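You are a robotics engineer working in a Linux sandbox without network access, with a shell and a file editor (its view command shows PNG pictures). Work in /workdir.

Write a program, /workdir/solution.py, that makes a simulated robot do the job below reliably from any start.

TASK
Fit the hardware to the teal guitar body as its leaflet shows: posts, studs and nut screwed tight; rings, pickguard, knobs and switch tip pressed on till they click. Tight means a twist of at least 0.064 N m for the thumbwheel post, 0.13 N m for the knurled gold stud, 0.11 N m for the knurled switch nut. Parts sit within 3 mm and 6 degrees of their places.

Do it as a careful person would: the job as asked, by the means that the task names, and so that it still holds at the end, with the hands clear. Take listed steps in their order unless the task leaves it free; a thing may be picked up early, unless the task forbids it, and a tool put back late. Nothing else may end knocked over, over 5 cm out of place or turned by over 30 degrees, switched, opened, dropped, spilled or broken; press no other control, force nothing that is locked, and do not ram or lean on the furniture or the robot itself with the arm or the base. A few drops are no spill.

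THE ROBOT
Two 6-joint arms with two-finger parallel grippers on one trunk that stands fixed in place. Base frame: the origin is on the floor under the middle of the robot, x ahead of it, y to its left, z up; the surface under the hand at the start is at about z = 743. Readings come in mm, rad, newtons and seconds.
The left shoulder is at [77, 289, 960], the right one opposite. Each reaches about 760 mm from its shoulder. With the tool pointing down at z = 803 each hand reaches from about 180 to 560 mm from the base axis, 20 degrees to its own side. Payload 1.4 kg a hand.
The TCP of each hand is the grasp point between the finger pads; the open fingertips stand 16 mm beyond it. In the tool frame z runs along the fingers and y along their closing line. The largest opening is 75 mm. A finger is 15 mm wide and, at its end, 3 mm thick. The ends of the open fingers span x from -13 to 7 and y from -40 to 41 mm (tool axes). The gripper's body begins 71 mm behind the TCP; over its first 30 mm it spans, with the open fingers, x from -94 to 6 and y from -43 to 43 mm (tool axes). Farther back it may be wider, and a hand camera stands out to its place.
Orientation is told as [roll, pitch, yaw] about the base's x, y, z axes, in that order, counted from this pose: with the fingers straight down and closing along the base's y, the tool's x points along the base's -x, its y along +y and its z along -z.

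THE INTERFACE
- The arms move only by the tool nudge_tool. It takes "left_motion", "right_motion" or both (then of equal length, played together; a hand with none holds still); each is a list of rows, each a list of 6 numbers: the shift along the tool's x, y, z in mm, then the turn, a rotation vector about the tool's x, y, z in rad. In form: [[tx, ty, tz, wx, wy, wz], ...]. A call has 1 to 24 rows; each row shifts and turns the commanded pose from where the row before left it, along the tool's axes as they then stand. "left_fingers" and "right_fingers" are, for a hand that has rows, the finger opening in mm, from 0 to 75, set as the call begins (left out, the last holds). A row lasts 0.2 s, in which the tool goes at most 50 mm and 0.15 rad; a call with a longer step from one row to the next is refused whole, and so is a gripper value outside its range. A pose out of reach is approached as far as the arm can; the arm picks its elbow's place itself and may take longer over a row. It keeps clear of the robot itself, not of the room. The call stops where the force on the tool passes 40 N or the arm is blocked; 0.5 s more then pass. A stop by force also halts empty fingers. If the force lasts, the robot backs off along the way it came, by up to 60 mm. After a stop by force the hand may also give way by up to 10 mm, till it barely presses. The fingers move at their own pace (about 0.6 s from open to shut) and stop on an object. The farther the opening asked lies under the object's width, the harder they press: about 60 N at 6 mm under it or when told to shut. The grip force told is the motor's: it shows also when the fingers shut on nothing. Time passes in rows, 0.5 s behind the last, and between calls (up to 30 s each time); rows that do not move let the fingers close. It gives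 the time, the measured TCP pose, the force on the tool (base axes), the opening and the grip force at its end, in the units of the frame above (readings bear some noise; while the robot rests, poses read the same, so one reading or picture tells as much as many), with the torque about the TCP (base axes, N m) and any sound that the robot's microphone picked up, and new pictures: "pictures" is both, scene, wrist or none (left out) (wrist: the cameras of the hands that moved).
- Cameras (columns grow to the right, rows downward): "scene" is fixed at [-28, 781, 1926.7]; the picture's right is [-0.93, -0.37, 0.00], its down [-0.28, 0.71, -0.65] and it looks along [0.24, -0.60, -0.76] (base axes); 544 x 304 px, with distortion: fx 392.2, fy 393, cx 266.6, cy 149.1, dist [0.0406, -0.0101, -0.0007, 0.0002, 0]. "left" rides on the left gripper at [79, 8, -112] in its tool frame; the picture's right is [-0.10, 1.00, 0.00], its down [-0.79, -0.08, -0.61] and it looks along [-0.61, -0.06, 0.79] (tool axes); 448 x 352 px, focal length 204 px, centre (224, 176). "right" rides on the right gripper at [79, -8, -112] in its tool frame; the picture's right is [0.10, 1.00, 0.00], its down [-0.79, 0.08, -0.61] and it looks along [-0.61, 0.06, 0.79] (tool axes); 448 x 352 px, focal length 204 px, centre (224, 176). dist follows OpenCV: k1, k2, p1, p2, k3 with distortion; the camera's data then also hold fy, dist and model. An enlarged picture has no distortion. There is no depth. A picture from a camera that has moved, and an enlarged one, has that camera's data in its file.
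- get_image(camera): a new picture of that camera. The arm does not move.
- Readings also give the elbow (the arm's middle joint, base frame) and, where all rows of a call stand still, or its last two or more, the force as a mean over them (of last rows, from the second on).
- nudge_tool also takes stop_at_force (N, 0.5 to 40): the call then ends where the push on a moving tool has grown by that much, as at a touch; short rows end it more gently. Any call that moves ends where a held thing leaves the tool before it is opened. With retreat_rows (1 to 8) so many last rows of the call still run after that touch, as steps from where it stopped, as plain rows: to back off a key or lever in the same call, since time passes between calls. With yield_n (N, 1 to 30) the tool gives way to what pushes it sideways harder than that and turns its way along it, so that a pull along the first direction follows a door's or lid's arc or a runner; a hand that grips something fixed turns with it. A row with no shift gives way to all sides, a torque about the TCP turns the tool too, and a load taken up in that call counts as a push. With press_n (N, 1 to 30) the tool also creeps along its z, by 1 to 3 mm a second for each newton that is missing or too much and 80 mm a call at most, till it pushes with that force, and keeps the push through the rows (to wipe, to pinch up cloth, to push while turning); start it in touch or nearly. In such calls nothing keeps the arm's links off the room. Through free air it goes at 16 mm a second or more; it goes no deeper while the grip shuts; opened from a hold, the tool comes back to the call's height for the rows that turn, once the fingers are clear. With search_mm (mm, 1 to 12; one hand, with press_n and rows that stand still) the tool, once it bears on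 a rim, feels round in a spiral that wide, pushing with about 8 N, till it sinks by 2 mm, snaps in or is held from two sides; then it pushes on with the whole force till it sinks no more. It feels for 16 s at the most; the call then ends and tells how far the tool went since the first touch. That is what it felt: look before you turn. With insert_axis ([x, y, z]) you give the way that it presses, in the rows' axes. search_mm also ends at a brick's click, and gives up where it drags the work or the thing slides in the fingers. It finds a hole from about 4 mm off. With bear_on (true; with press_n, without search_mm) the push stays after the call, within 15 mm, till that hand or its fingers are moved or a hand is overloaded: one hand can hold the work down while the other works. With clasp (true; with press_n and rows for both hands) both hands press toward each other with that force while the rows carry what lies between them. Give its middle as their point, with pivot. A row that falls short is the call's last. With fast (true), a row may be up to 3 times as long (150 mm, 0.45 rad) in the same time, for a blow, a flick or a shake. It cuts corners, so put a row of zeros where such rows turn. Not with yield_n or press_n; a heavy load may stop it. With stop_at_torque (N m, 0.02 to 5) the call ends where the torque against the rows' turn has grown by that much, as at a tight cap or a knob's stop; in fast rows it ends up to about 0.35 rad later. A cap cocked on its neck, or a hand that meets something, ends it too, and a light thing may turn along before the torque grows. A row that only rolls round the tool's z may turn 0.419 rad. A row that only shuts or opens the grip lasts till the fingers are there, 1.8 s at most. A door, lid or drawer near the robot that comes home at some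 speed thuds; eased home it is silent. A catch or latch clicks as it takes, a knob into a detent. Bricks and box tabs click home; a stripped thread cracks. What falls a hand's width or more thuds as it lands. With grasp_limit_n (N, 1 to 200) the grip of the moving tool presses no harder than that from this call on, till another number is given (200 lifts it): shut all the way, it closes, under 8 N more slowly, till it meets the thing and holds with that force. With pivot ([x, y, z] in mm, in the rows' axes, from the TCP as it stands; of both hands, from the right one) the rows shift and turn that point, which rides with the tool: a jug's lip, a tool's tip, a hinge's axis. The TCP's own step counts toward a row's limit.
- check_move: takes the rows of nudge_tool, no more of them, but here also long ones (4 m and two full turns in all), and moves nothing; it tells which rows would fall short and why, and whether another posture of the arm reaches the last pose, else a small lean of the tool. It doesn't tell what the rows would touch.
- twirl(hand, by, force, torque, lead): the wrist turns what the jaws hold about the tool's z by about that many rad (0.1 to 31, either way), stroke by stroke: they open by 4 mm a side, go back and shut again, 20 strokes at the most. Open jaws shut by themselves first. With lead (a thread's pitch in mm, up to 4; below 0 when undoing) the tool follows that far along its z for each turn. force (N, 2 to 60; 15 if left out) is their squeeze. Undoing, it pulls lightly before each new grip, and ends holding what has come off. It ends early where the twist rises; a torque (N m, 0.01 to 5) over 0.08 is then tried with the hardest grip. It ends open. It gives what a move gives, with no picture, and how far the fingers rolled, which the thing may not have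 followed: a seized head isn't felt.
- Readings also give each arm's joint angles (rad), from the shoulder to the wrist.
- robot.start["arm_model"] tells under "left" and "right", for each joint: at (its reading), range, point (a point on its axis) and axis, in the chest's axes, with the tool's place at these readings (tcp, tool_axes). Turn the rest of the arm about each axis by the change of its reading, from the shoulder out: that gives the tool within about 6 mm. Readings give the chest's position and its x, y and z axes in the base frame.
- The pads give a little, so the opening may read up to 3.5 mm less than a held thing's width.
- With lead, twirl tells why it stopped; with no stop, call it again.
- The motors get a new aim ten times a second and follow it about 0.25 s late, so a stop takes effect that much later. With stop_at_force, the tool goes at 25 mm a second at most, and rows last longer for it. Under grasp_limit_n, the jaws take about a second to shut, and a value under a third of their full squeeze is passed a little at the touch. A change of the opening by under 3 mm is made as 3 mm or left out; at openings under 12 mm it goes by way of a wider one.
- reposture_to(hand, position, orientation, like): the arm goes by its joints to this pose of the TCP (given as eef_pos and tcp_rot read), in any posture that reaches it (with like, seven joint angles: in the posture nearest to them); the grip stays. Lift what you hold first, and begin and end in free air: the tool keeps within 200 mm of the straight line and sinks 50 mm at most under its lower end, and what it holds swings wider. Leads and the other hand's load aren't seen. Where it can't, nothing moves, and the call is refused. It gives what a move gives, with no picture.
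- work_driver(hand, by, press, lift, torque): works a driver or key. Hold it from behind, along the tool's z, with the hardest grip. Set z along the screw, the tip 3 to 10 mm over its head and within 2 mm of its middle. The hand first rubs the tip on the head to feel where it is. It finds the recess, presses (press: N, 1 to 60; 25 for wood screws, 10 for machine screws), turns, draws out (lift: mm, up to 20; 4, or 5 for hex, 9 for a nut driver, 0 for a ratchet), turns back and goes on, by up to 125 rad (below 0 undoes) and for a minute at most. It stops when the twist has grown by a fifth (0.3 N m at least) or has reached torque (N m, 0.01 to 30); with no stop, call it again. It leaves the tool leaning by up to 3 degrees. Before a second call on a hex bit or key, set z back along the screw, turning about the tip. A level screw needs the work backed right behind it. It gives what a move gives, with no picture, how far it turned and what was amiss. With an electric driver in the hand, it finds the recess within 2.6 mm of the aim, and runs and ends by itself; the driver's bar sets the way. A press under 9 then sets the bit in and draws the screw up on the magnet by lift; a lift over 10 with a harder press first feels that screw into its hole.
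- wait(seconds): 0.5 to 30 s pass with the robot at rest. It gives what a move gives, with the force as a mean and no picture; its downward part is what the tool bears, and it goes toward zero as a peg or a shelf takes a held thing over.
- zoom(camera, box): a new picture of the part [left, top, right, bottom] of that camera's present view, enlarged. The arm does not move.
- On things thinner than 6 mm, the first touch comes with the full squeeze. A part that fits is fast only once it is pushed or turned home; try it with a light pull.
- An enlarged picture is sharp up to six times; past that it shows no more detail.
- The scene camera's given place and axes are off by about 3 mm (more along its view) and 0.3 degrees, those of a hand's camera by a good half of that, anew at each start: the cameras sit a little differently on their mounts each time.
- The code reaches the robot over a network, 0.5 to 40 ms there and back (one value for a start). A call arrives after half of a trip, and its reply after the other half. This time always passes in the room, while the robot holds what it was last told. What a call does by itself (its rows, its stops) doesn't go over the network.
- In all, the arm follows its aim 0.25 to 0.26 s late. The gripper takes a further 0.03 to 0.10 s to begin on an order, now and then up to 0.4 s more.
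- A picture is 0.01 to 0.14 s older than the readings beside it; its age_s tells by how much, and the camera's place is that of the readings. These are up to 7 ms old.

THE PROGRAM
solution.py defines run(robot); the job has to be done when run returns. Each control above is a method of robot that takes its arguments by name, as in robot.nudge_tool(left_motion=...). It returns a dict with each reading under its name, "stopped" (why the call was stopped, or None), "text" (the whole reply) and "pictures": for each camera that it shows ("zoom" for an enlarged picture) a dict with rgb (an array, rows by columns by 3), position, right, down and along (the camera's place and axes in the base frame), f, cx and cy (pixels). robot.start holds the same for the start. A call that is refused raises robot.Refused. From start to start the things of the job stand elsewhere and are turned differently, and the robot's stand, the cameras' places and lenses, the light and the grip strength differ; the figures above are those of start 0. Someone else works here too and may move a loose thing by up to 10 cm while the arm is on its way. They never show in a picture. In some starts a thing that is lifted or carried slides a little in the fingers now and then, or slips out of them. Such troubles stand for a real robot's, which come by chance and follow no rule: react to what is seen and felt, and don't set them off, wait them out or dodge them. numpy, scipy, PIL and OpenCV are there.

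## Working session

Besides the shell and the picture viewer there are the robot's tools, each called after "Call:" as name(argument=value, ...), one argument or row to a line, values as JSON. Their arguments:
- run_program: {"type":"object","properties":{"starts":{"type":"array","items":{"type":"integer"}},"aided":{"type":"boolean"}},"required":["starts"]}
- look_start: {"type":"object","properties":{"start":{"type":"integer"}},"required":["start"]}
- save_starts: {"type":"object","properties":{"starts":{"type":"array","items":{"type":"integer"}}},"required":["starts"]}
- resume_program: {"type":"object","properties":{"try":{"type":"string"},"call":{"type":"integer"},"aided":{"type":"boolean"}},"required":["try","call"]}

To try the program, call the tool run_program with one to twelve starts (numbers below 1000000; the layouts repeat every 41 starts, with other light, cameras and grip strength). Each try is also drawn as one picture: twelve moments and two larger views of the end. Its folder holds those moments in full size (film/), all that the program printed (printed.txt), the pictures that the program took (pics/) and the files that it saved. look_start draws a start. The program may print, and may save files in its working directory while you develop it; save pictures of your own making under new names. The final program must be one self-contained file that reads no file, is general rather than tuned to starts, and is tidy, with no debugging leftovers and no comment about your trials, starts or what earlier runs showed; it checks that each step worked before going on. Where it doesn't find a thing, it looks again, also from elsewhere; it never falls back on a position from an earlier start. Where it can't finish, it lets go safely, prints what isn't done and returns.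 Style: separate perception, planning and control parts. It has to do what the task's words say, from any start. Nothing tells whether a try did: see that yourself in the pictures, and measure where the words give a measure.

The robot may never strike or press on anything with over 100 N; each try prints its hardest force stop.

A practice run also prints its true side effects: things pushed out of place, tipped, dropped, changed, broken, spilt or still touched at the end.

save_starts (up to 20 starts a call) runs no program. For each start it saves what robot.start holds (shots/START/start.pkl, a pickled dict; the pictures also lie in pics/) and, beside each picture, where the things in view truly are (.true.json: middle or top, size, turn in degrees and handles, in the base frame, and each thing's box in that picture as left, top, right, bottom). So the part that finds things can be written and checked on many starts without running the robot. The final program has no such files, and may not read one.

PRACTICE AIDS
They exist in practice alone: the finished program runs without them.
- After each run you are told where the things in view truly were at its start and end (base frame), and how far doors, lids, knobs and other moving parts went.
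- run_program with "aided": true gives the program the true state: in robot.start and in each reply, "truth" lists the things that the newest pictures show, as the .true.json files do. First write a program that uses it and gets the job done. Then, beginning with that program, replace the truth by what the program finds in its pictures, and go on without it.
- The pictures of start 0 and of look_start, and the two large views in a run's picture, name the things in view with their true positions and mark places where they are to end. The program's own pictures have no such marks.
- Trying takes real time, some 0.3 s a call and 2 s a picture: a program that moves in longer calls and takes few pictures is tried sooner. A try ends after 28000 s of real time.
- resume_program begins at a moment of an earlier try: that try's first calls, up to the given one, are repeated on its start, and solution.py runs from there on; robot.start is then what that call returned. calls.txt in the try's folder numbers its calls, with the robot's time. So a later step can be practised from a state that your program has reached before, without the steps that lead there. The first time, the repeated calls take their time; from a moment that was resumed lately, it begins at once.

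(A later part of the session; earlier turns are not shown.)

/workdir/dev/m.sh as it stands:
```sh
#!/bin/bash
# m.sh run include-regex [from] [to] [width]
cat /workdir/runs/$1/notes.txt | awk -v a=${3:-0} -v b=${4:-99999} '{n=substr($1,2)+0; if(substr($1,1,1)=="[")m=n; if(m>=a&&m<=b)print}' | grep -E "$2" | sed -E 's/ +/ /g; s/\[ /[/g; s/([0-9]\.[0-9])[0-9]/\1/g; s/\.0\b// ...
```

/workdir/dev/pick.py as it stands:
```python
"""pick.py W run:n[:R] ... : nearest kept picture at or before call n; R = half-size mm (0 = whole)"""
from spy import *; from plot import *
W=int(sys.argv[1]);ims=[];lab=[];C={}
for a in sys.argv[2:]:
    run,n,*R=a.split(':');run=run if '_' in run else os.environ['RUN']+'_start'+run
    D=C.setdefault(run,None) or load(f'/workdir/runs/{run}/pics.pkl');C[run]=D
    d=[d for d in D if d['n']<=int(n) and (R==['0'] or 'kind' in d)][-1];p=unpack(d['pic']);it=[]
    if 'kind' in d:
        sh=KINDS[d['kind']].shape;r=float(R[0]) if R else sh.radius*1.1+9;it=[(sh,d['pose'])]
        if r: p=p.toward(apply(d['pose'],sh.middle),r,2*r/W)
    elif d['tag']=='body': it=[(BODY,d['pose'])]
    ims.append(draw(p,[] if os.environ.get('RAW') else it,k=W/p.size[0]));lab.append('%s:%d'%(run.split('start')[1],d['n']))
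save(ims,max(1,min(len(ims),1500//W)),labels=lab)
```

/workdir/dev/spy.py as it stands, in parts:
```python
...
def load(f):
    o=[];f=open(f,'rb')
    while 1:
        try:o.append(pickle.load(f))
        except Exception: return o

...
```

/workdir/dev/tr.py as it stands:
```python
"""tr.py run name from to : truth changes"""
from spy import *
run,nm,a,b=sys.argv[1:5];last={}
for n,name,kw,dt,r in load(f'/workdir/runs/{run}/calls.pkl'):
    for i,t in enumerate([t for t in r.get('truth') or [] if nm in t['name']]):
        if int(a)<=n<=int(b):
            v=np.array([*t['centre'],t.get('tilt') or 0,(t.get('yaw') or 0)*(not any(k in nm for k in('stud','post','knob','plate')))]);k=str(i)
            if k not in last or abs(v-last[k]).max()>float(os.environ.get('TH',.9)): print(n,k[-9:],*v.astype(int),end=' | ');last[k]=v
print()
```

```bash
cd /workdir && cat src/60_arm* src/37_parts* | head -c 29900
```

```text
# =====================================================================================================
# CONTROL 1: one arm with soft, sticky joints, and its camera
# =====================================================================================================

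LAG = np.array([(-4.3, -10, -10, -7, -7.5, -7.5),        # rad by which a motor trails its aim, either way
                (4.3, 7.5, 7, 7, 7.5, 7.5)]) * 1e-3
PLAY = np.array([2.7, 1.2, 0.8, 1.0, 1.4, 0.5]) * 1e-3   # rad by which a link trails its motor
SCATTER = np.array([1.8, 4, 5, 4, 2.5, 2.5]) * 1e-3      # rad by which a joint that moves misses its mark
SHOULDER, ELBOW = np.eye(6)[1:3]
ROW_LIMITS = np.array([49, 0.148])                       # mm and rad
VIEW = np.array([448, 352])


class Stopped(Trouble):
    """The robot ended a motion early."""


def fewest_joints(jacobian, error):
    """Turns that undo an error with as few joints as will do, since each that moves adds its own scatter."""
    options = []
    for used in (np.arange(1, 64)[:, None] >> np.arange(6)) & 1:
        part = jacobian * used
        step = np.linalg.solve(part.T @ part + 20 * np.eye(6), part.T @ error)
        options.append((16 * length(part @ step - error) ** 2 + length(part * SCATTER) ** 2, step))
    return min(options, key=lambda option: option[0])[1]


class Arm:
    def __init__(self, robot, side):
        self.robot, self.side, self.sign = robot, side, 1 if side == "left" else -1
        self.base = np.array([60.0, 300.0 * self.sign, 959.9])
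        self.mount, self.f = camera_mount(self.sign), robot.start["pictures"][side]["f"]
        self.errors = np.zeros(12)
        self.motors, self.slack = None, np.zeros(6)
        self.trim = np.zeros((2, 6))    # by which the motors are found to trail more than usual
        self.sounds = []
        self.held, self.grip, self.width = None, None, 0.0    # the part in the fingers, its pose and width there
        self.absorb(robot.start)
        self.aim, self.adrift = self.motors.copy(), True

    # ---- readings

    def absorb(self, reply):
        def read(name):
            return np.array(reply[f"{self.side}_{name}"], float)

        q, sign = read("joint angles"), self.sign
        motors = np.array([-sign * q[0], q[1], q[3], q[4], sign * (q[5] - np.pi / 2), sign * q[6]])
        roll, pitch, yaw = read("tcp_rot")
        by_pose = backward(self.base, shift(read("eef_pos")) @ turn(Z * yaw) @ turn(Y * pitch) @ turn(X * roll) @ DOWN)
        if np.abs(by_pose - motors).max() < 0.008:
            motors = (motors + by_pose) / 2
        if self.motors is not None:
            self.slack = np.clip(self.slack - (motors - self.motors), -PLAY, PLAY)
        self.motors, self.opening, self.moment = motors, float(read("opening")), read("moment")
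        self.force = read("mean force" if f"{self.side}_mean force" in reply else "contact_force")
        self.sounds += [str(value) for name, value in reply.items() if "sound" in name or "heard" in name]
        return reply

    @property
    def links(self):
        return self.motors + self.slack

    @property
    def angles(self):
        return self.links + self.errors[:6] + self.errors[6:12] * (self.links - USUAL_ANGLES)

    @property
    def tool(self):
        return forward(self.base, self.angles)

    @property
    def clicked(self):
        return any("snap" in sound or "click" in sound for sound in self.sounds)

    @property
    def empty(self):
        return self.opening < 0.6 * self.width - 1.6

    def as_read(self, angles):
        return USUAL_ANGLES + (angles - self.errors[:6] - USUAL_ANGLES) / (1 + self.errors[6:12])

    # ---- pictures

    @property
    def screens(self):
        return hand_solids(self.tool, self.opening)

    def finder(self, tool=None):
        """A blank picture with the whole view's geometry."""
        return Picture(np.zeros((*VIEW[::-1], 0)), self.f, VIEW / 2, (self.tool if tool is None else tool) @ self.mount)

    def picture(self, middle=VIEW / 2, zoom=1.0):
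        half = VIEW / zoom / 2
        middle = np.clip(middle, half, VIEW - half)
        if zoom > 1.05:
            shot = self.robot.zoom(camera=self.side, box=np.r_[middle - half, middle + half].tolist())["pictures"]["zoom"]
        else:
            shot = self.robot.get_image(camera=self.side)["pictures"][self.side]
        return Picture(shot["rgb"], shot["f"], (shot["cx"], shot["cy"]), self.tool @ self.mount, self.screens)

    def picture_of(self, points, margin):
        """The closest picture that shows the points with so many mm around them."""
        finder = self.finder()
        pixels = np.clip(finder.project(points), 0, VIEW)
        extent = np.ptp(pixels, axis=0) + 2 * margin * self.f / max(np.median(finder.depth(points)), 50)
        return self.picture((pixels.min(0) + pixels.max(0)) / 2, np.clip((VIEW / extent).min(), 1, 6))

    def panorama(self, zoom=4):
        """The half of the view that the hand leaves free, pieced together from enlarged pictures."""
        tiles = [self.picture(VIEW * (column + 0.5, row + 0.5) / zoom, zoom * 0.99)
                 for row in range((zoom + 1) // 2) for column in range(zoom)]
        return pieced_together(self.picture(), tiles)

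    # ---- motion

    def synchronise(self):
        """Give the robot an absolute aim, since rows only ever move it by differences."""
        pose = forward(self.base, self.aim)
        orientation = Rotation.from_matrix((pose @ DOWN)[:3, :3]).as_euler("xyz").tolist()
        try:
            reply = self.robot.reposture_to(hand=self.side, position=origin(pose).tolist(), orientation=orientation)
        except self.robot.Refused:
            return
        self.adrift = bool(self.absorb(reply)["stopped"])

    def rows(self, aims):
        poses = forward(self.base, np.vstack([self.aim, aims]))
        steps = np.linalg.inv(poses[:-1]) @ poses[1:]
        return np.c_[steps[:, :3, 3], Rotation.from_matrix(steps[:, :3, :3]).as_rotvec()]

    def play(self, aims, opening=None, **options):
        """Send aims for the motors, a fifth of a second each."""
        aims = np.clip(aims, RANGES[:, 0] + 0.004, RANGES[:, 1] - 0.004)
        longest = ROW_LIMITS * (3 if options.get("fast") else 1)
        while (sizes := np.linalg.norm(self.rows(aims).reshape(-1, 2, 3), axis=2) / longest).max() > 1:
            aims = np.vstack([np.linspace(a, b, int(size) + 2)[1:] for a, b, size in zip([self.aim, *aims], aims, sizes.max(1))])
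        if opening is not None:
            options[f"{self.side}_fingers"] = float(np.clip(opening, 0, 75))
        for part in np.array_split(aims, -(-len(aims) // 24)):
            try:
                reply = self.absorb(self.robot.nudge_tool(**{f"{self.side}_motion": self.rows(part).tolist()}, **options))
            except self.robot.Refused as refusal:
                raise Trouble(f"the {self.side} arm refuses: {refusal}") from refusal
            self.aim = part[-1]
            failure = reply["stopped"] or next((name for name in reply if "out of reach" in name), None)
            if failure:
                self.aim, self.adrift = self.motors.copy(), True
                if not reply["stopped"]:
                    self.synchronise()
                raise Stopped(f"the {self.side} arm: {failure}")

    def lead_at(self, angles):
        """How far below or above the links the aims must lie to move them; the shoulder's share grows with its load."""
        out = length((origin(joint_frames(self.base, angles)[4]) - self.base)[:2])
        return LAG * (1 + SHOULDER * np.interp(out, (280, 420, 490), (0, 0.6, 1.1))) + np.outer([-1, 1], PLAY) + self.trim

    def learn(self, ways, wanted):
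        """Take note of how far the joints that were led down (-1) or up (1) fell short."""
        short = np.clip(wanted - self.links, LAG[0], LAG[1])
        self.trim = np.clip(self.trim + 0.25 * short * (ways == [[-1], [1]]), 0.8 * LAG[0], -0.8 * LAG[0])

    def follow(self, path, opening=None, rest=1, free=True, fingers_first=False, **options):
        """Move through true joint angles, with aims that lead by as much as friction and play take up."""
        path = self.as_read(np.asarray(path))
        limits, lead, aims = self.lead_at(path[-1]), self.aim - self.links, []
        for angles, step in zip(path, np.diff(np.vstack([self.links, path]), axis=0)):
            lead = np.clip(np.clip(lead, *limits) + step * np.ptp(limits, axis=0) / 0.001, *limits)
            aims.append(angles + lead)
        self.play([self.aim] * fingers_first + aims + aims[-1:] * rest, opening, **options)
        if free and rest:
            self.learn(np.select(lead == limits, (-1, 1), 0), path[-1])

    def step(self, turns, free=True, rows=1, **options):
        """Turn some joints a little, while the aims of the others rest in the middle of their friction."""
        limits, wanted, before = self.lead_at(self.motors), self.links + turns, self.motors
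        aim = wanted + np.select([turns < 0, turns > 0], limits, limits.mean(0) - self.slack)
        self.play(np.linspace(aim - turns, aim, rows + 1)[1:], **options)
        if free:
            self.learn(np.sign(turns), wanted + np.sign(turns) * SCATTER * (np.abs(self.motors - before) < 0.0008))

    def relax(self, rows=1, **options):
        """Bring all aims to where the joints neither push nor move, and would sooner sink than rise."""
        neutral = self.motors + self.lead_at(self.motors).mean(0) + 0.002 * (SHOULDER + ELBOW)
        self.play(np.linspace(self.aim, neutral, rows + 1)[1:], **options)

    def miss(self, pose, point):
        """The shift of a point on the tool, and the turn, that are still lacking to a pose."""
        return np.r_[apply(pose, point) - apply(self.tool, point), rotvec(pose @ inverse(self.tool))]

    def settle(self, pose, point, weights, tries):
        """Close in on a pose till the weighted miss is under 1; tell how large it is in the end."""
        trim = self.trim
        for _ in range(tries):
            error = weights @ self.miss(pose, point)
            say('   settle', _, self.miss(pose, point) * [1, 1, 1, 57, 57, 57], length(error))  #D
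            if length(error) < 1:
                break
            self.step(fewest_joints(weights @ jacobian_at(self.base, self.angles, apply(self.tool, point)), error))
        error = weights @ self.miss(pose, point)
        if error[2] < -1.5:    # held up by something, which tells nothing of the friction
            self.trim = trim
        return length(error)

    def through(self, poses):
        """The angles for a row of poses, of which all but the last may be left out if they are out of reach."""
        path = backward(self.base, np.array(poses))
        reached = leeway(self.as_read(path)) > -0.02
        if not reached[-1] or reached.mean() < 0.7:
            raise Trouble(f"a pose is out of the {self.side} arm's reach")
        return path[reached]

    def line(self, start, end, speed):
        """Angles along a straight line that is eased in and out; speed is in mm a row."""
        span = max(length(origin(end) - origin(start)), 150 * length(rotvec(end @ inverse(start))))
        return self.through([blend(start, end, share) for share in eased(span / speed)])

    def glide(self, pose, speed=12.0, **options):
        self.follow(self.line(self.tool, pose, speed), **options)

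    def push(self, pose, point, force):
        """Aim so far beyond a pose that the joints' springs press a point of the tool down with a force (N)."""
        angles = self.through([pose])[0]
        beyond = give(self.base, angles, apply(pose, point), force)
        aim = self.as_read(angles) + beyond + np.clip(beyond, *self.lead_at(angles))
        self.play(np.vstack([np.linspace(self.aim, aim, 7)[1:], aim, aim]))
# =====================================================================================================
# PERCEPTION 3: finding the parts
# =====================================================================================================

# For each colour, its range in redness, blueness and brightness (logarithms, against the table's green).
COLOUR_RANGES = np.array([
    [(-0.08, 0.08), (-0.14, 0.09), (-1.5, 0.6)], [(0.20, 0.37), (-0.17, 0.07), (-0.3, 2)],
    [(0.33, 0.53), (-2.0, -0.42), (-1.3, 2)], [(0.54, 2.0), (-2.0, -0.35), (-1.3, 2)],
    [(0.15, 0.34), (0.04, 0.30), (-4, -0.45)], [(0.15, 0.33), (0.05, 0.30), (-0.1, 2)],
    [(-3, -0.12), (0.10, 2), (-2, 2)]], np.float32)
COLOUR_BLUR = np.array([0.05, 0.08, 0.25], np.float32)


class Palette:
    """Tells colours apart in one picture, whose cast and exposure it takes from the green table."""

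    def __init__(self, picture):
        shades = self.shades(picture.pyramid[2].reshape(-1, 3))
        green = (np.abs(shades[:, :2] + [0.2, 0.24]) < [0.11, 0.15]).all(1)
        usual = np.array([-0.18, -0.23, np.log(125)], np.float32)
        self.green = np.median(shades[green], axis=0) if green.mean() > 0.06 else usual

    @staticmethod
    def shades(rgb):
        return np.concatenate([chroma(rgb), np.log(np.float32(rgb[..., 1:2]) + 8)], -1)

    def __call__(self, rgb):
        """How well each pixel goes with each colour, from 0 to 1."""
        shades = (self.shades(rgb) - self.green)[..., None, :]
        beyond = (shades - np.clip(shades, COLOUR_RANGES[..., 0], COLOUR_RANGES[..., 1])) / COLOUR_BLUR
        likeness = np.exp(-(beyond ** 2).sum(-1))
        likeness[..., CREAM] = np.maximum(likeness[..., CREAM], 0.8 * (rgb[..., :2].min(-1) > 235))
        return likeness


class Find:
    """A part as seen in a picture; form tells how well its edges agree, merit how well both edges and colours do."""

    def __init__(self, kind, sighting, picture, palette, screens=()):
        self.kind, self.pose, self.support = kind, sighting.pose, sighting.support
        self.middle = apply(self.pose, kind.shape.middle)
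        spots, colours = kind.shape.patches_from(self.pose, picture.eye, [*screens, *picture.hand])
        shown = picture.shows(spots)
        share = sighting.seen / max(kind.shape.outline_from(self.pose, picture.eye)[2].sum(), 1)
        self.hue = 0.6
        if shown.sum() > 2:
            likeness = palette(sample(picture.smooth, picture.project(spots[shown])))
            self.hue = likeness[np.arange(len(likeness)), colours[shown]].mean()
        self.form = self.support * min(0.5 + share / 1.6, 1)
        self.merit = self.form * (0.55 + 0.45 * min(self.hue / 0.8, 1))
        self.evidence = sighting.evidence(picture.eye)


def resting(kind, place, yaw=0.0, tipped=0.0):
    """The pose of a part that rests on a level surface, its middle over a place on it."""
    pose = turn(Z * yaw) @ turn(Y * tipped)
    return shift(place - np.r_[apply(pose, kind.shape.middle)[:2], apply(pose, kind.shape.corners)[:, 2].min()]) @ pose


def locate(kind, guesses, picture, palette, reach, loose, screens=(), tries=1):
    """The best fit of a part from guesses that may be off by reach (mm) across the view."""
    shape = kind.shape
    middle = apply(guesses[0], shape.middle)
    if picture.depth(middle) < 40:
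        return Find(kind, Sighting(guesses[0]), picture, palette)
    grain = 0.35 + shape.radius / 55
    coarse, fine = (picture.toward(middle, shape.radius + reach + 4, per_px) for per_px in (grain, grain / 2))
    field, colours = EdgeField(coarse, 1), palette(coarse.rgb)
    slid = sorted((field.slide(shape, guess, screens, reach, colours) for guess in guesses), key=lambda s: -s[0])
    finds = []
    for _, guess in slid[:tries]:
        sighting = fit(shape, guess, [fine], screens, loose, (6, 3, 2))
        if picture.f / picture.depth(middle) > 2.5 / grain:
            sharp = fit(shape, sighting.pose, [picture], screens, loose, (4, 3), anchor=guess)
            sighting.pose = sharp.pose
        finds.append(Find(kind, sighting, picture, palette, screens))
    return max(finds, key=lambda find: find.merit)


def variations(kind, pose, yaws=(), leans=()):
    """A pose, and others turned about the vertical or leaning all ways."""
    middle = apply(pose, kind.shape.middle)
    turns = [Z * yaw * sign for yaw in yaws for sign in (-1, 1) if kind.folds or lean(pose) > 0.2]
    turns += [np.r_[way, 0] for angle in leans for way in circle(angle, sides=8)]
    return [pose] + [turn_about(middle, vector) @ pose for vector in turns]


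def clearly_better(find, other):
    return find.evidence > other.evidence + 0.12 * abs(other.evidence) + 2


def at_rest(find, picture, level, screens, tipped):
    """The best fit, in the direction of a find, of the same part resting on a level, tipped by an angle."""
    kind = find.kind
    rise = apply(resting(kind, 0 * Z, 0, tipped), kind.shape.middle)[2]
    place = picture.on_level(picture.project(find.middle), level + rise) - Z * rise
    count = 2 if kind.folds and tipped else 20 if 0 < tipped < 3 else 1
    yaws = np.arctan2(-find.pose[0, 1], find.pose[1, 1]) + np.arange(count) * 2 * np.pi / count
    guesses = [resting(kind, place, yaw, tipped) for yaw in yaws]
    return locate(kind, guesses, picture, Palette(picture), 10, (3, 0.1 if tipped else (0.015, 0.015, 0.1)), screens, 2)


def best_attitude(find, picture, level, screens):
    """A part is taken to rest on the level, and much as it was found, unless the picture clearly tells otherwise."""
    angles = sorted([0, *find.kind.lying], key=lambda tipped: abs(tipped - lean(find.pose)))
    usual, *others = [at_rest(find, picture, level, screens, tipped) for tipped in angles]
    say('  attitude', [(round(lean(r.pose), 1), round(r.support, 2), round(max(r.evidence, -999))) for r in (find, usual, *others)])  #D
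    for rival in (max(others, key=lambda each: each.evidence, default=usual), find):
        usual = rival if clearly_better(rival, usual) else usual
    return usual


def stencil(kind, pose, per_px):
    """A part's shadow from above as a filter that answers 1 to its colour within and none around."""
    size = 2 * int((kind.shape.radius + 8) / per_px) + 1
    mask = np.zeros((size, size), np.uint8)
    for solid in kind.shape.solids:
        corners = apply(pose, solid.corners)[:, :2] * [1, -1] / per_px + size // 2
        cv2.fillConvexPoly(mask, cv2.convexHull(np.int32(corners.round())), 1)
    rim = cv2.dilate(mask, None, iterations=3) - cv2.dilate(mask, None)
    return np.float32(mask / mask.sum() - 0.7 * rim / rim.sum())


def likely_places(kind, view, paint, allowed, level, tipped):
    """Poses at which the view from above has a patch of paint with a part's outline."""
    per_px = (view.eye[2] - level) / view.f
    steps = 1 if not (kind.folds or tipped) else 12 if not kind.folds else 32
    yaws = (np.arange(steps) * 2 * np.pi / steps)[:steps // (kind.folds or 1)]
    scores = np.array([cv2.filter2D(paint, -1, stencil(kind, resting(kind, 0 * Z, yaw, tipped), per_px)) for yaw in yaws])
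    best, poses = np.float32(scores.max(0) * allowed), []
    rise = apply(resting(kind, 0 * Z, 0, tipped), kind.shape.middle)[2] * 1.2
    while len(poses) < 6:
        _, score, _, (column, row) = cv2.minMaxLoc(best)
        if score < 0.27:
            break
        place = view.on_level([column + 0.5, row + 0.5], level + rise) - Z * rise
        poses.append(resting(kind, place, yaws[scores[:, row, column].argmax()], tipped))
        cv2.circle(best, (column, row), int(0.75 * kind.shape.radius / per_px + 3), 0, -1)
    return poses


def search(kinds, picture, level, wanted, screens=(), toppled=False):
    """All that looks like one of these parts on a level; wanted tells for places on it whether to look there."""
    palette = Palette(picture)
    corners = picture.on_level([(0, 0), (1, 0), (0, 1), (1, 1)] * picture.size, level)
    corners = np.clip(corners, [100, -900, level], [950, 900, level])
    view = picture.from_above((corners.min(0) + corners.max(0)) / 2, np.ptp(corners, axis=0)[:2] / 2 + 10, 2.0)
    colours = palette(view.rgb)
    allowed = view.filled & wanted(view.on_level(np.dstack(np.meshgrid(*map(np.arange, view.size))), level))
    strange = (1 - colours[..., [GREEN, TEAL]].max(-1)) * view.without(screens)
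    finds = []
    for kind in kinds:
        paint = np.float32(np.maximum(colours[..., kind.colours].max(-1), 0.8 * toppled * strange) * view.filled)
        for tipped in [0, *kind.lying] if toppled else [0]:
            for pose in likely_places(kind, view, paint, allowed, level, tipped):
                guesses = variations(kind, pose, (0.06, 0.12, 0.2) if kind.folds else (0.25, 0.5, np.pi / 2, np.pi),
                                     (0.3, 0.6) if toppled and not tipped else ())
                if kind is PICKGUARD:
                    guesses += [shift(unit(picture.eye - origin(pose)) * 15) @ guess for guess in guesses]
                finds.append(locate(kind, guesses, picture, palette, 5 + kind.shape.radius / 6,
                                    ((6, 6, 2), 0.2 if toppled else (0.015, 0.015, 0.2)), screens, 1 + toppled))
    return [find for find in finds if find.merit > 0.45]
```

```bash
cd /workdir && ls runs | tail -13; cd dev; ./m.sh 035_start19 '.' 560 640 170 | grep -vE '^\[[0-9]+\]? +(body|grip)' | head -c 7000; python tr.py 035_start19 tail 500 700 | head -c 1500;  python tr.py 035_start19 stud 500 760 | head -c 1500
```

```text
034_start9
035_start10
035_start11
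035_start12
035_start13
035_start14
035_start15
035_start16
035_start17
035_start18
035_start19
035_start2
035_start3
[560 672s] settle 1 [1.6 -0.6 0.6 -0.1 -0.2 -0] 1.1
[561 673s] settle 2 [0.8 -0.7 0.2 0.2 0.1 0] 0.7
[562 674s] closed 17.1 16.7 20.7 [1.1 0.6 0.1]
[564 682s] stroke 16.5 2.5 -1.5 35.2 [0 0. 0] [1.8 -0.9 0.6] 17.3
[567 686s] body sup 0.8 moved [0.3 0.1 0.3] [0 -0.4 0]
[567 686s] seated 0.9 [0 -0.5 3.3 0.2 -0.5 -0.2]
[567 686s] part sup 0.9 hue 0.6 merit 0.8 moved [-0 -0 -0.9] lean 0 z 780.5
[567 686s] at [-0.1 -0.7 3.3 -0.2 0.5 150] F [2.3 1. 0.5] open 35.3
[568 687s] sweep right 0 0 2 0.9
[572 701s] body sup 0.8 moved [-1.6 2.3 -0.9] [0.1 -0.1 0.3]
[572 701s] seated 0.9 [-0.1 0.2 3.4 -0.1 -0.4 -0]
[572 701s] part sup 0.9 hue 0.8 merit 0.9 moved [0.9 0.1 0.1] lean 0 z 779.6
[572 701s] at [-0.1 0.2 3.4 -0.2 0.1 150] F [-0.4 0.3 0.3] open 45.2
[573 702s] settle 0 [-0.4 0.6 0.6 0.1 -0 0.1] 0.7
[575 702s] body sup 0.9 moved [-0.1 0.3 0.1] [0.1 -0.1 0]
[575 702s] seated 0.9 [-0.2 0.2 3.2 -0.2 -0.2 -0.1]
[575 702s] part sup 0.9 hue 0.8 merit 0.9 moved [0 0.1 -0.2] lean 0 z 779.5
[575 702s] at [-0.3 0.3 3.2 -0.2 0.1 150] F [3.7 1.8 -1.3] open 35.3
[576 704s] settle 0 [0.7 1.3 2.2 0.1 -0 0] 2
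[577 705s] settle 1 [-0.4 -0 -0.5 -0.1 0.1 0] 0.5
[579 705s] body sup 0.9 moved [-1.5 -1.2 -1.6] [-0 0.2 -0]
[579 705s] seated 0.9 [-0.6 0.8 4 -0.2 -0.3 -0.1 ]
[579 705s] part sup 0.9 hue 0.8 merit 0.9 moved [0.5 0.3 0.8] lean 0 z 778.8
[579 705s] at [-0.6 0.9 4 0.1 -0.3 150] F [-4.5 -2.6 -0.5] open 35.3
[579 705s] settle 0 [-2 -1.3 -2.2 -0.1 0.1 0] 2.2
[580 706s] settle 1 [1.5 0.7 2.8 0.2 -0.5 -0.1] 2.4
[581 706s] settle 2 [0.2 0 2.1 0.1 -0.2 0] 1.7
[582 707s] settle 3 [0.2 0.1 2 0.1 -0.2 -0] 1.6
[583 708s] settle 4 [-1.4 -0.7 -1.4 -0 0 -0] 1.5
[585 710s] closed 17.3 16.7 20.7 [3.6 1.7 1]
[586 712s] stroke 0.9 0.4 -0.5 35.2 [0 -0 0] [0.8 0.4 -3.2] 17.3
[587 714s] settle 0 [-1.8 -2.2 -0.8 -0.1 0.2 -0] 1.8
[588 715s] settle 1 [0.4 -0.8 0.3 0.1 -0.2 -0] 0.6
[589 716s] closed 17.5 16.7 20.7 [-0.2 0.8 0.6]
[590 718s] stroke 1.9 0.4 -0.5 35.2 [0 -0.1 0] [2.8 1.7 -1.5] 17.5
[591 720s] settle 0 [-1.7 -0.8 -1.7 -0.1 0.3 -0] 1.8
[592 721s] settle 1 [2. 1.1 4.4 0.2 -0.3 0] 3.8
[593 722s] settle 2 [1. 0.5 2.1 0.1 -0.1 0.1 ] 1.8
[594 722s] settle 3 [0.5 0.3 1.7 0 -0.1 0.1 ] 1.4
[595 723s] settle 4 [0.5 0.3 1.6 0 -0 0] 1.3
[597 725s] closed 17.3 16.7 20.7 [-2.9 -1.5 -0.4 ]
[598 727s] stroke 2.9 0.4 -0.5 35.2 [0 -0 0] [-2.1 -1. 0. ] 17.3
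[599 729s] settle 0 [-2.8 -1.9 -2.8 -0.4 0.4 -0.1] 3
[600 730s] settle 1 [0.9 1.1 0.5 0.3 -0.2 0.1] 0.9
[601 731s] closed 17.1 16.7 20.7 [-0.4 -0 0]
[602 733s] stroke 3.9 0.4 -0.5 35.2 [-0 0 0] [3. 1.4 -1.7] 17.1
[605 735s] body sup 0.9 moved [1.5 1 1.4] [0.1 -0 0]
[605 735s] seated 0.8 [-0.4 0.4 2.3 -0 0. -0.1 ]
[605 735s] part sup 0.8 hue 0.6 merit 0.8 moved [-0.4 -0.2 -1.6] lean 0 z 778.6
[605 735s] at [-0.4 0.4 2.3 -0.2 0 150] F [-2.1 -1.5 0.1] open 35.1
[605 735s] settle 0 [0 -0.5 -1.1 -0.1 0.4 -0.1] 0.9
[606 736s] closed 17.1 16.7 20.7 [-3.9 -2.5 -0.1]
[607 738s] stroke 4.9 0.4 -0.5 35.2 [-0 0 0] [3. 0.8 0.3] 17.1
[608 740s] settle 0 [-0. -1.1 -1.4 -0.1 0.1 -0] 1.3
[609 741s] settle 1 [0.8 0.2 2.5 0.1 0 -0] 2.1
[610 742s] settle 2 [-0.1 -0.2 0.2 0 0.2 -0.1] 0.3
[611 743s] closed 17.3 16.7 20.7 [0.3 -0.3 -0.3]
[612 745s] stroke 5.8 0.4 -0.5 35.2 [-0 0.1 0] [4.8 1.7 -1.4] 17.3
[613 747s] settle 0 [-2 0.4 -2. -0 0.4 -0] 2
[614 748s] settle 1 [0.7 0.8 2.5 -0.1 -0.1 0] 2.1
[615 749s] settle 2 [0.8 0.4 0.6 -0.1 -0.2 0.1 ] 0.7
[616 750s] closed 17.3 16.7 20.7 [-2.1 -1.9 -0.3 ]
[617 754s] stroke 6.8 0.4 -0.5 35.2 [0.3 -0.2 0.2] [-0.6 -1.9 -0.4] 17.3
[618 756s] settle 0 [-1.2 -0.1 -1.5 -0.1 0.1 -0.2] 1.4
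[619 757s] settle 1 [0 0.2 0.2 -0 -0 0] 0.2
[620 758s] closed 17.5 16.7 20.7 [3.1 1.1 0.1]
[621 760s] >> nudge_tool {'stopped': 'stopped in row 6 (right hand): the torque grew by the amount asked; the commanded pose is now the measured one', 'stopped in row 6 (
[621 760s] stopped -0 0.4 -0.5
[621 760s] stroke 7.4 0.4 -0.5 35.2 [-0.1 0 -0] [-3.4 -1.5 -0.5] 17.5
[622 762s] settle 0 [-2.7 -0.7 -2.9 -0.1 0.3 -0.6] 2.9
[623 763s] settle 1 [-1.9 -1.2 -3.2 -0.2 0.1 -0.4] 2.9
[624 764s] settle 2 [-1.6 -0.9 -3.3 -0.1 0 -0.3] 2.9
[625 764s] settle 3 [-1.7 -0.9 -3.3 -0.1 0 -0.3] 2.9
[626 765s] settle 4 [-1.7 -0.9 -3.3 -0.1 0 -0.3] 2.9
[629 766s] body sup 0.8 moved [-0.3 -0.5 -0.4] [0.1 0 -0]
[629 766s] seated 0.8 [-0.4 0.2 1.8 -0.4 0 0]
[629 766s] part sup 0.8 hue 0.8 merit 0.8 moved [-0.1 -0 -0.5] lean 0 z 777.6
[629 766s] at [-0.4 0.3 1.8 -0.1 -0 150] F [-2.7 -1.7 -0.1] open 35.5
[629 766s] settle 0 [-2.4 -1.7 -4.9 -0.1 0.1 -0.3] 4.3
[630 767s] settle 1 [-2.5 -1.5 -4.9 -0.1 0.1 -0.3] 4.3
[631 768s] settle 2 [-2.4 -1.5 -4.6 -0.1 0.1 -0.3] 4
[632 768s] settle 3 [-2.5 -1.5 -4.6 -0.1 0.1 -0.3] 4.1
[633 769s] settle 4 [-2.5 -1.5 -4.6 -0.1 0.1 -0.3] 4.1
[635 771s] closed 17.3 16.7 20.7 [2.3 0.7 0.9]
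[636 772s] >> nudge_tool {'stopped': 'stopped in row 3 (right hand): the torque grew by the amount asked; the commanded pose is now the measured one', 'stopped in row 3 (
[636 772s] stopped 0.3 0.4 -0.5
[637 773s] twist -30 0.3 [-0 0.1 0.1] [-0.1 -0.2 -0.8]
[638 773s] twist -43.6 0.3 [0 0.1 0.1] [4. 1.8 -1.5]
[639 774s] twist -49.8 0.3 [0.3 -0 0.2] [-3. -2.1 -0.4]
[640 775s] twist -52.4 0.3 [-0.1 0.1 0.1] [6.5 3.5 0.2]
500 0 420 -76 792 0 -90 | 503 0 419 -75 792 0 -90 | 542 0 420 -77 792 0 -90 | 587 0 419 -76 792 0 -90 | 589 0 419 -77 792 0 -90 | 601 0 420 -79 794 7 -90 | 602 0 420 -78 795 5 -90 | 603 0 419 -78 795 5 -90 | 607 0 419 -78 795 2 -90 | 608 0 419 -78 795 3 -90 | 611 0 419 -78 795 2 -90 | 612 0 419 -77 795 0 -90 | 617 0 420 -76 795 0 -92 | 618 0 420 -76 795 1 -92 | 621 0 420 -77 795 1 -92 | 636 0 420 -77 795 1 -91 | 640 0 420 -76 795 1 -92 | 657 0 420 -76 795 2 -92 | 658 0 420 -77 795 2 -91 | 659 0 420 -77 795 1 -91 | 662 0 420 -76 795 1 -92 | 692 0 420 -77 795 1 -91 | 698 0 420 -78 795 2 -91 | 699 0 420 -78 795 2 -90 | 700 0 420 -78 795 1 -90 | 
500 0 458 -76 812 0 0 | 502 0 379 -76 795 0 0 | 502 1 458 -76 812 0 0 | 503 1 461 -76 804 1 0 | 504 0 461 -76 804 1 0 | 505 0 379 -76 795 0 0 | 506 1 461 -76 802 1 0 | 507 0 461 -76 802 1 0 | 508 0 379 -76 795 0 0 | 509 1 461 -76 795 0 0 | 510 0 461 -76 795 0 0 | 511 0 379 -76 795 0 0 | 513 0 461 -76 795 0 0 | 514 0 379 -76 795 0 0 | 517 0 461 -76 795 0 0 | 518 0 379 -76 795 0 0 | 520 0 461 -76 795 0 0 | 521 0 379 -76 795 0 0 | 531 0 461 -76 795 0 0 | 549 0 461 -76 794 0 0 | 555 0 461 -76 793 0 0 | 564 0 461 -76 792 0 0 | 572 0 379 -76 795 0 0 | 572 1 461 -76 792 0 0 | 574 0 461 -76 792 0 0 | 575 0 379 -76 795 0 0 | 578 0 461 -76 792 0 0 | 579 0 379 -76 795 0 0 | 602 1 461 -76 791 0 0 | 604 0 461 -76 791 0 0 | 605 0 379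 -76 795 0 0 | 628 0 461 -76 791 0 0 | 629 0 379 -76 795 0 0 | 647 0 461 -76 791 0 0 | 651 0 379 -76 795 0 0 | 670 0 461 -76 791 0 0 | 678 0 379 -76 795 0 0 | 759 0 379 -76 794 0 0 | 
```

```bash
cd /workdir/dev; grep -l "left the tool\|slipped out" ../runs/03[0-5]*/notes.txt | head -30; cat > d100.py <<'E'
from spy import *
import glob
for f in sorted(glob.glob('/workdir/runs/03[0-5]*/calls.pkl')):
    C=list(load(f));
    for i,(n,name,kw,dt,r) in enumerate(C):
        s=r.get('stopped')
        if s and ('left the' in s or 'leaves' in s):
            side='left' if 'left_motion' in kw or kw.get('hand')=='left' else 'right'
            prev=next(c[4] for c in C[i-1::-1] if side+'_eef_pos' in c[4])
            print(f.split('/')[-2],n,name,len(kw.get(side+'_motion',[])),s[:28],np.round(prev[side+'_eef_pos']),np.round(r[side+'_eef_pos']),'open',prev[side+'_opening'],r.get('heard'))
E
python d100.py | head -c 5000
```

```text
../runs/032_start3/notes.txt
../runs/032_start4/notes.txt
../runs/033_start4/notes.txt
../runs/033_start5/notes.txt
../runs/033_start6/notes.txt
../runs/035_start14/notes.txt
../runs/035_start17/notes.txt
../runs/035_start19/notes.txt
../runs/035_start2/notes.txt
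../runs/035_start3/notes.txt
032_start4 182 nudge_tool 5 stopped in row 5 (left hand) [332. 203. 774.] [332. 203. 792.] open 17.4 None
033_start4 1164 nudge_tool 19 stopped in row 7 (right hand [ 269. -596.  791.] [ 323. -570.  812.] open 36.1 None
033_start5 1991 nudge_tool 16 stopped in row 14 (left hand [653. 376. 784.] [503. 522. 783.] open 19.4 None
033_start6 921 nudge_tool 7 stopped in row 7 (left hand) [320. -93. 826.] [320. -89. 831.] open 35.2 None
035_start14 1217 nudge_tool 20 stopped in row 11 (right han [ 340. -470.  785.] [ 452. -322.  839.] open 36.3 None
035_start17 1095 nudge_tool 19 stopped in row 4 (right hand [ 264. -420.  785.] [ 276. -416.  809.] open 36.5 None
035_start19 1633 nudge_tool 23 stopped in row 13 (left hand [510. 199. 780.] [396. -33. 837.] open 23.2 None
035_start2 1001 nudge_tool 16 stopped in row 11 (right han [ 211. -630.  788.] [ 325. -533.  820.] open 36.1 None
035_start3 2635 nudge_tool 4 stopped in row 4 (right hand [ 486. -357.  786.] [ 484. -357.  773.] open 8.4 None
```

```bash
cd /workdir/dev; cat spy.py | head -c 5000; ./m.sh 035_start13 'TROUBLE|plan |drag|=====|FAILED' 0 900 260 | head -c 6000
```

```text
"""dev wrapper: logs calls and pictures of the run into its folder"""
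import lib
from lib import *
CAP=[3600,62]
class Spy:
    def __init__(s,robot):
        s._r=robot;s.start=robot.start;s.Refused=robot.Refused;s.n=0;s.T={};s.t0=time.time();s.last=robot.start;s.t=0;s.truth=robot.start.get('truth')
        s.out=open('notes.txt','w');s.calls=open('calls.pkl','wb');s.pics=open('pics.pkl','wb');s.np=0;lib.SPY=s
    def say(s,*a): print('[%d %.0fs]'%(s.n,s.t),*[round(x,2) if isinstance(x,float) else x for x in a],file=s.out,flush=True)
    def __getattr__(s,name):
        def call(**kw):
            t=time.time();s.n+=1
            if s.n>CAP[0] or time.time()-s.t0>CAP[1]*60: raise SystemError('cap')
            try: r=getattr(s._r,name)(**kw)
            except s.Refused as e: s.say('REFUSED',name,e);raise
            dt=time.time()-t;e=s.T.setdefault(name,[0,0]);e[0]+=1;e[1]+=dt;s.last=r;s.t=r.get('t',s.t);s.truth=r.get('truth') or s.truth
            pickle.dump((s.n,name,kw,dt,{k:v for k,v in r.items() if k not in('pictures','text')}),s.calls)
            odd={k:v for k,v in r.items() if not k.startswith(('left_','right_','chest')) and k not in('t','text','pictures','truth','taken') and 'joints allow' not in k and 'f, cx' not in k and 'stops so far' not in k and v is not None}
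            if odd and name!='check_move': s.say('   >>',name,odd)
            return r
        return call
    def done(s):
        s.say('real %.0f cpu %.0f'%(time.time()-s.t0,time.process_time()),{k:(v[0],round(v[1])) for k,v in s.T.items()});s.calls.close();s.pics.close()
def load(f):
    o=[];f=open(f,'rb')
    while 1:
        try:o.append(pickle.load(f))
        except Exception: return o

class _P(pickle.Pickler):
    def persistent_id(s,o): return 'robot' if isinstance(o,Spy) else o.name if isinstance(o,Kind) else None
def checkpoint(R,tag):
    _P(open(f'state_{lib.SPY.n}.pkl','wb')).dump(R);say('CHECKPOINT',tag,lib.SPY.n)
def restore(spy,run,n):
    class U(pickle.Unpickler):
        def persistent_load(s,i): return spy if i=='robot' else KINDS[i]
    R=U(open(f'/workdir/runs/{run}/state_{n}.pkl','rb')).load()
    if spy: spy.n=n
    return R
def truth(name): return [(t['centre'],t.get('tilt'),t.get('yaw'),t['foot_top_z']) for t in lib.SPY.truth or [] if name in t['name']]
[128 116s] ===== 0 thumbwheel post
[128 116s] plan thumbwheel post n 1 total 0.1 pick 0.1 put 0 left tilt -0 -0 from [567.6 295.7 755.7] to 0 [409.3 -32.8 776.4] mins [0 inf] [0. 0.]
[133 154s] plan thumbwheel post n 1 total 0.1 pick 0.1 put 0 left tilt -0 -0 from [567.9 294. 754.5] to 0 [409.3 -32.8 776.4] mins [0.1 inf] [0. 0.]
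[230 272s] ===== 1 thumbwheel post
[230 272s] plan thumbwheel post n 1 total 0 pick 0 put 0 left tilt 0 0 from [393.6 386.6 755.6] to 0 [334.8 -31.3 775.7] mins [0. inf] [0. 0.]
[234 278s] plan thumbwheel post n 1 total 0 pick 0 put 0 left tilt 0 0 from [392.5 386.6 753.6] to 0 [334.8 -31.3 775.7] mins [0. inf] [0. 0.]
[237 284s] plan thumbwheel post n 1 total 0 pick 0 put 0 left tilt -0 0 from [392.2 385.7 754.4] to 0 [334.8 -31.3 775.7] mins [0. inf] [0. 0.]
[342 407s] ===== 2 tailpiece
[342 407s] plan tailpiece n 115 total 8.5 pick 1.9 put 1.9 left tilt 0.6 0.7 from [592.8 189.3 746.3] to 1 [476. 448. 740] mins [1.9 inf] [0. 0.]
[346 414s] plan tailpiece n 115 total 8.7 pick 2.4 put 1.4 left tilt 0.6 0.6 from [592.8 187.1 748.3] to 1 [476. 448. 740] mins [2 inf] [0. 0.]
[362 433s] plan tailpiece n 1 total 0 pick 0 put 0 left tilt 0 0 from [473.1 448.5 747.8] to 0 [372.1 14.8 784.3] mins [0. inf] [0. 0.]
[365 437s] plan tailpiece n 1 total 0 pick 0 put 0 left tilt 0 0 from [472.6 448.1 747.4] to 0 [372.1 14.8 784.3] mins [0. inf] [0. 0.]
[399 463s] ===== 3 gold stud
[399 463s] plan gold stud n 1 total 2.6 pick 1.8 put 0.8 left tilt -0.3 -0.3 from [190 190.5 750.2] to 0 [331.8 17.2 775] mins [1.3 2.6] [0. 0.]
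[402 467s] TROUBLE the gold stud is not where it was [('set_in', 85), ('fetch', 133), ('approach', 153), ('approach', 45), ('sight_part', 29), ('adopt', 18)]
[418 493s] plan gold stud n 1 total 3 pick 1.8 put 1.2 left tilt -0.3 -0.3 from [187.6 190.3 750.2] to 0 [332.1 17.2 775.7] mins [1.5 4.2] [0. 0.]
[421 498s] plan gold stud n 1 total 3 pick 1.8 put 1.2 left tilt -0.3 -0.3 from [187.7 190.7 751.6] to 0 [332.1 17.2 775.7] mins [1.5 4.2] [0. 0.]
[428 504s] TROUBLE the gold stud is not where it was [('set_in', 85), ('fetch', 139), ('take', 75), ('straddle', 55), ('sight_part', 29), ('adopt', 18)]
[444 529s] plan gold stud n 1 total 8.9 pick 6.5 put 2.4 left tilt -0.5 -0.5 from [186.9 190 751.1] to 0 [332.3 17 775.5] mins [6.5 8] [0. 0.]
[446 533s] TROUBLE the left arm: left hand out of reach, approached as far as the arm can [('set_in', 85), ('fetch', 133), ('approach', 153), ('approach', 44), ('travel', 16), ('move', 30), ('follow', 170), ('play', 151)]
[463 559s] plan gold stud n 1 total 0 pick 0 put 0 left tilt -0 -0 from [497.1 357.6 751.6] to 0 [331.9 17.3 775.6] mins [0. inf] [0. 0.]
[466 564s] plan gold stud n 1 total 0 pick 0 put 0 left tilt -0 -0 from [495.1 357.9 752.7 ] to 0 [331.9 17.3 775.6] mins [0. inf] [0. 0.]
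[469 569s] plan gold stud n 1 total 0 pick 0 put 0 left tilt -0 -0 from [495.1 356.6 752.5] to 0 [331.9 17.3 775.6] mins [0. inf] [0. 0.]
[508 601s] plan gold stud n 1 total 9.3 pick 6.7 put 2.6 left tilt -0.4 -0.4 from [187.5 190.1 751] to 0 [413.7 15.3 775.1] mins [6.4 7.9] [0 0.2 ]
[509 604s] TROUBLE the left arm: stopped in row 11 (left hand): the arm was blocked (arm near the robot's body); the commanded pose is now the measured one [('fit_part', 109), ('set_in', 85), ('fetch', 133), ('approach', 153), ('approach', 44), ('travel', 16),
[526 630s] plan gold stud n 1 total 9.7 pick 7.7 put 2 left tilt -0.3 -0.3 from [187.1 190.3 751.4] to 0 [414.1 14.9 775.8] mins [6.5 8] [0 0.2 ]
[529 635s] plan gold stud n 1 total 9.4 pick 6.7 put 2.6 left tilt -0.4 -0.4 from [187.3 190.8 751.3] to 0 [414.1 14.9 775.8] mins [6.4 7.9] [0 0.2 ]
[531 637s] TROUBLE the left arm: left hand out of reach, approached as far as the arm can [('fit_part', 109), ('set_in', 85), ('fetch', 133), ('approach', 153), ('approach', 44), ('travel', 16), ('move', 30), ('follow', 170), ('play', 151)]
[548 662s] plan gold stud n 1 total 9.8 pick 7.8 put 2 left tilt -0.3 -0.3 from [186.8 190 751.2] to 0 [414 15.2 775.3] mins [6.5 8] [0 0.2 ]
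[551 667s] plan gold stud n 1 total 9.7 pick 7.7 put 2 left tilt -0.3 -0.3 from [187.2 190.7 751.1] to 0 [414 15.2 775.3] mins [6.4 8] [0 0.2 ]
[553 669s] TROUBLE the left arm: left hand out of reach, approached as far as the arm can [('fit_part', 109), ('set_in', 85), ('fetch', 139), ('take', 75), ('straddle', 52), ('glide', 219), ('follow', 170), ('play', 151)]
[569 694s] plan gold stud n 1 total 12.8 pick 9.2 put 3.5 left tilt -0.5 -0.5 from [187.1 190.2 751.3 ] to 0 [414.5 14.8 775.6] mins [9.2 13.6] [0 0.2 ]
[571 699s] TROUBLE the left arm: left hand out of reach, approached as far as the arm can [('fit_part', 109), ('set_in', 85), ('fetch', 133), ('approach', 153), ('approach', 44), ('travel', 16), ('move', 30), ('follow', 170), ('play', 151)]
[587 725s] plan gold stud n 1 total 12.8 pick 9.2 put 3.5 left tilt -0.5 -0.5 from [187 190.1 751.3] to 0 [414.4 15.2 775.7] mins [9.2 13.6] [0 0.2 ]
[589 729s] TROUBLE the left arm: left hand out of reach, approached as far as the arm can [('fit_part', 109), ('set_in', 85), ('fetch', 133), ('approach', 153), ('approach', 44), ('travel', 16), ('move', 30), ('follow', 170), ('play', 151)]
[606 755s] plan gold stud n 1 total 12.1 pick 9.5 put 2.6 left tilt -0.4 -0.4 from [187.3 190.1 751.4] to 0 [414.4 14.8 775.5] mins [9.2 13.6 ] [0 0.2 ]
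[608 760s] TROUBLE the left arm: left hand out of reach, approached as far as the arm can [('fit_part', 109), ('set_in', 85), ('fetch', 133), ('approach', 153), ('approach', 44), ('travel', 16), ('move', 30), ('follow', 170), ('play', 151)]
[624 785s] plan gold stud n 1 total 12.7 pick 9.2 put 3.5 left tilt -0.5 -0.5 from [187.2 190 751.2] to 0 [414 15.5 775.5] mins [9.2 13.6] [0 0.2 ]
[626 789s] TROUBLE the left arm: left hand out of reach, approached as far as the arm can [('fit_part', 109), ('set_in', 85), ('fetch', 133), ('approach', 153), ('approach', 44), ('travel', 16), ('move', 30), ('follow', 170), ('play', 151)]
[643 815s] plan gold stud n 1 t
```

```bash
cd /workdir/dev; ./m.sh 035_start13 '.' 399 447 220 | head -c 4000; python tr.py 035_start13 stud 0 520 | head -c 600; RUN=035 python pick.py 440 13:402 13:421 13:424 13:428
```

```text
[399 463s] body sup 0.8 moved [-0.1 0.1 0.1] [0.1 -0 -0]
[399 463s] seated 0.8 [-0.7 -0.5 0.5 0.1 -0 0]
[399 463s] part sup 0.8 hue 1 merit 0.8 moved [-0.2 0.1 0.3] lean 0 z 784.8
[399 463s] at [-0.7 -0.5 0.5 0 0.1 0] F [1.8 -1.2 -0.4] open 35.1
[399 463s] CHECKPOINT done 2 399
[399 463s] ===== 3 gold stud
[399 463s] plan gold stud n 1 total 2.6 pick 1.8 put 0.8 left tilt -0.3 -0.3 from [190 190.5 750.2] to 0 [331.8 17.2 775] mins [1.3 2.6] [0. 0.]
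[402 467s] attitude [(0, 0.4, 0), (0, 0.4, 0), (1.3, 0.2, -20), (1.6, 0.2, -28), (3.1, 0.1, -38)]
[402 467s] part sup 0.4 hue 0.7 merit 0.4 moved [-2.3 0.3 1.5] lean 0 z 738.7
[402 467s] TROUBLE the gold stud is not where it was [('set_in', 85), ('fetch', 133), ('approach', 153), ('approach', 45), ('sight_part', 29), ('adopt', 18)]
[409 479s] body again 0.8 [1 2.6 1.5 -0 -0 0]
[414 488s] attitude [(0, 0.8, 21), (0, 0.8, 19), (1.1, 0.3, -12), (1.7, 0.2, -26), (3, 0.4, -2)]
[414 488s] part sup 0.8 hue 0.5 merit 0.6 moved [-2.3 -0.2 0] lean 0 z 737.2
[418 493s] body sup 0.8 moved [-2 1.2 -0.5] [0 0.1 -0]
[418 493s] seated 0.7 [0.9 0.6 0.1 -0 -1.3 -0. ]
[418 493s] part sup 0.7 hue 0.8 merit 0.7 moved [0.6 -0.8 0.1 ] lean 0 z 784.9
[418 493s] at [0.9 0.6 0.1 -0 -1.3 -0. ] F [-1.8 1.9 -0.3] open 75.1
[418 493s] plan gold stud n 1 total 3 pick 1.8 put 1.2 left tilt -0.3 -0.3 from [187.6 190.3 750.2] to 0 [332.1 17.2 775.7] mins [1.5 4.2] [0. 0.]
[421 498s] attitude [(0, 0.9, 26), (0, 0.8, 24), (1.2, 0.3, -13), (1.6, 0.2, -28), (3, 0.4, -5)]
[421 498s] part sup 0.8 hue 0.7 merit 0.8 moved [0 0.4 1.4 ] lean 0 z 738.6
[421 498s] plan gold stud n 1 total 3 pick 1.8 put 1.2 left tilt -0.3 -0.3 from [187.7 190.7 751.6] to 0 [332.1 17.2 775.7] mins [1.5 4.2] [0. 0.]
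[422 500s] settle 0 [-0.4 -0.1 -1.8 0 0.1 -0.2] 0.5
[423 500s] part sup 0.6 hue 0.7 merit 0.6 moved [-0.2 -0. 0.3] lean 0 z 739
[423 500s] take 13 [-0.7 -0.1 -1.5 ] [0.5 0.2 0.6]
[424 502s] settle 0 [0 -0.5 -1.4 -0 -0.3 -0.1] 1.8
[425 502s] settle 1 [0.9 -1 -0.1 -0.1 -0.5 0. ] 1.1
[426 503s] settle 2 [1.2 -0.4 0 -0.1 -0.5 0.3 ] 1
[427 504s] settle 3 [0.5 -0.4 0.1 -0 -0.4 0.1] 0.6
[428 504s] part sup 0.3 hue 1 merit 0.3 moved [3.3 -1.6 0.2] lean 0 z 739.2
[428 504s] TROUBLE the gold stud is not where it was [('set_in', 85), ('fetch', 139), ('take', 75), ('straddle', 55), ('sight_part', 29), ('adopt', 18)]
[435 515s] body again 0.8 [0.7 2.3 0.4 0.1 0.1 0]
[440 524s] attitude [(0, 0.8, 27), (0, 0.8, 26), (1.1, 0.4, -2), (1.7, 0.2, -30), (3, 0.4, -7)]
[440 524s] part sup 0.8 hue 0.5 merit 0.7 moved [-0.5 -0.7 -0.8] lean 0 z 738.1
[444 529s] body sup 0.8 moved [-2 0.5 -0.3] [0 0 -0]
[444 529s] seated 0.7 [1 0.6 0 0.1 -1.5 0]
[444 529s] part sup 0.7 hue 0.8 merit 0.7 moved [0.6 -0.8 0] lean 0 z 784.8
[444 529s] at [1 0.6 0 0.1 -1.5 0] F [-2.2 2.4 -0.1] open 74.5
[444 529s] plan gold stud n 1 total 8.9 pick 6.5 put 2.4 left tilt -0.5 -0.5 from [186.9 190 751.1] to 0 [332.3 17 775.5] mins [6.5 8] [0. 0.]
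[445 533s] >> nudge_tool {'left hand out of reach, approached as far as the arm can': "row 15 (row 15: the arm would meet the robot's body; short by 6 mm and 0.05 rad)"}
[446 533s] REFUSED reposture_to it found no way there; nothing moved
[446 533s] TROUBLE the left arm: left hand out of reach, approached as far as the arm can [('set_in', 85), ('fetch', 133), ('approach', 153), ('approach', 44), ('travel', 16), ('move', 30), ('follow', 170), ('play', 151)
1 0 484 366 753 0 0 | 24 1 182 193 753 0 0 | 482 0 483 365 753 0 0 | 483 0 483 365 769 1 0 | 485 0 415 154 812 0 0 | 486 0 329 22 814 0 0 | 487 0 328 23 813 0 0 | 490 0 330 25 804 1 0 | 493 0 329 24 803 1 0 | 496 0 329 24 798 1 0 | 499 0 329 24 795 0 0 | 
```

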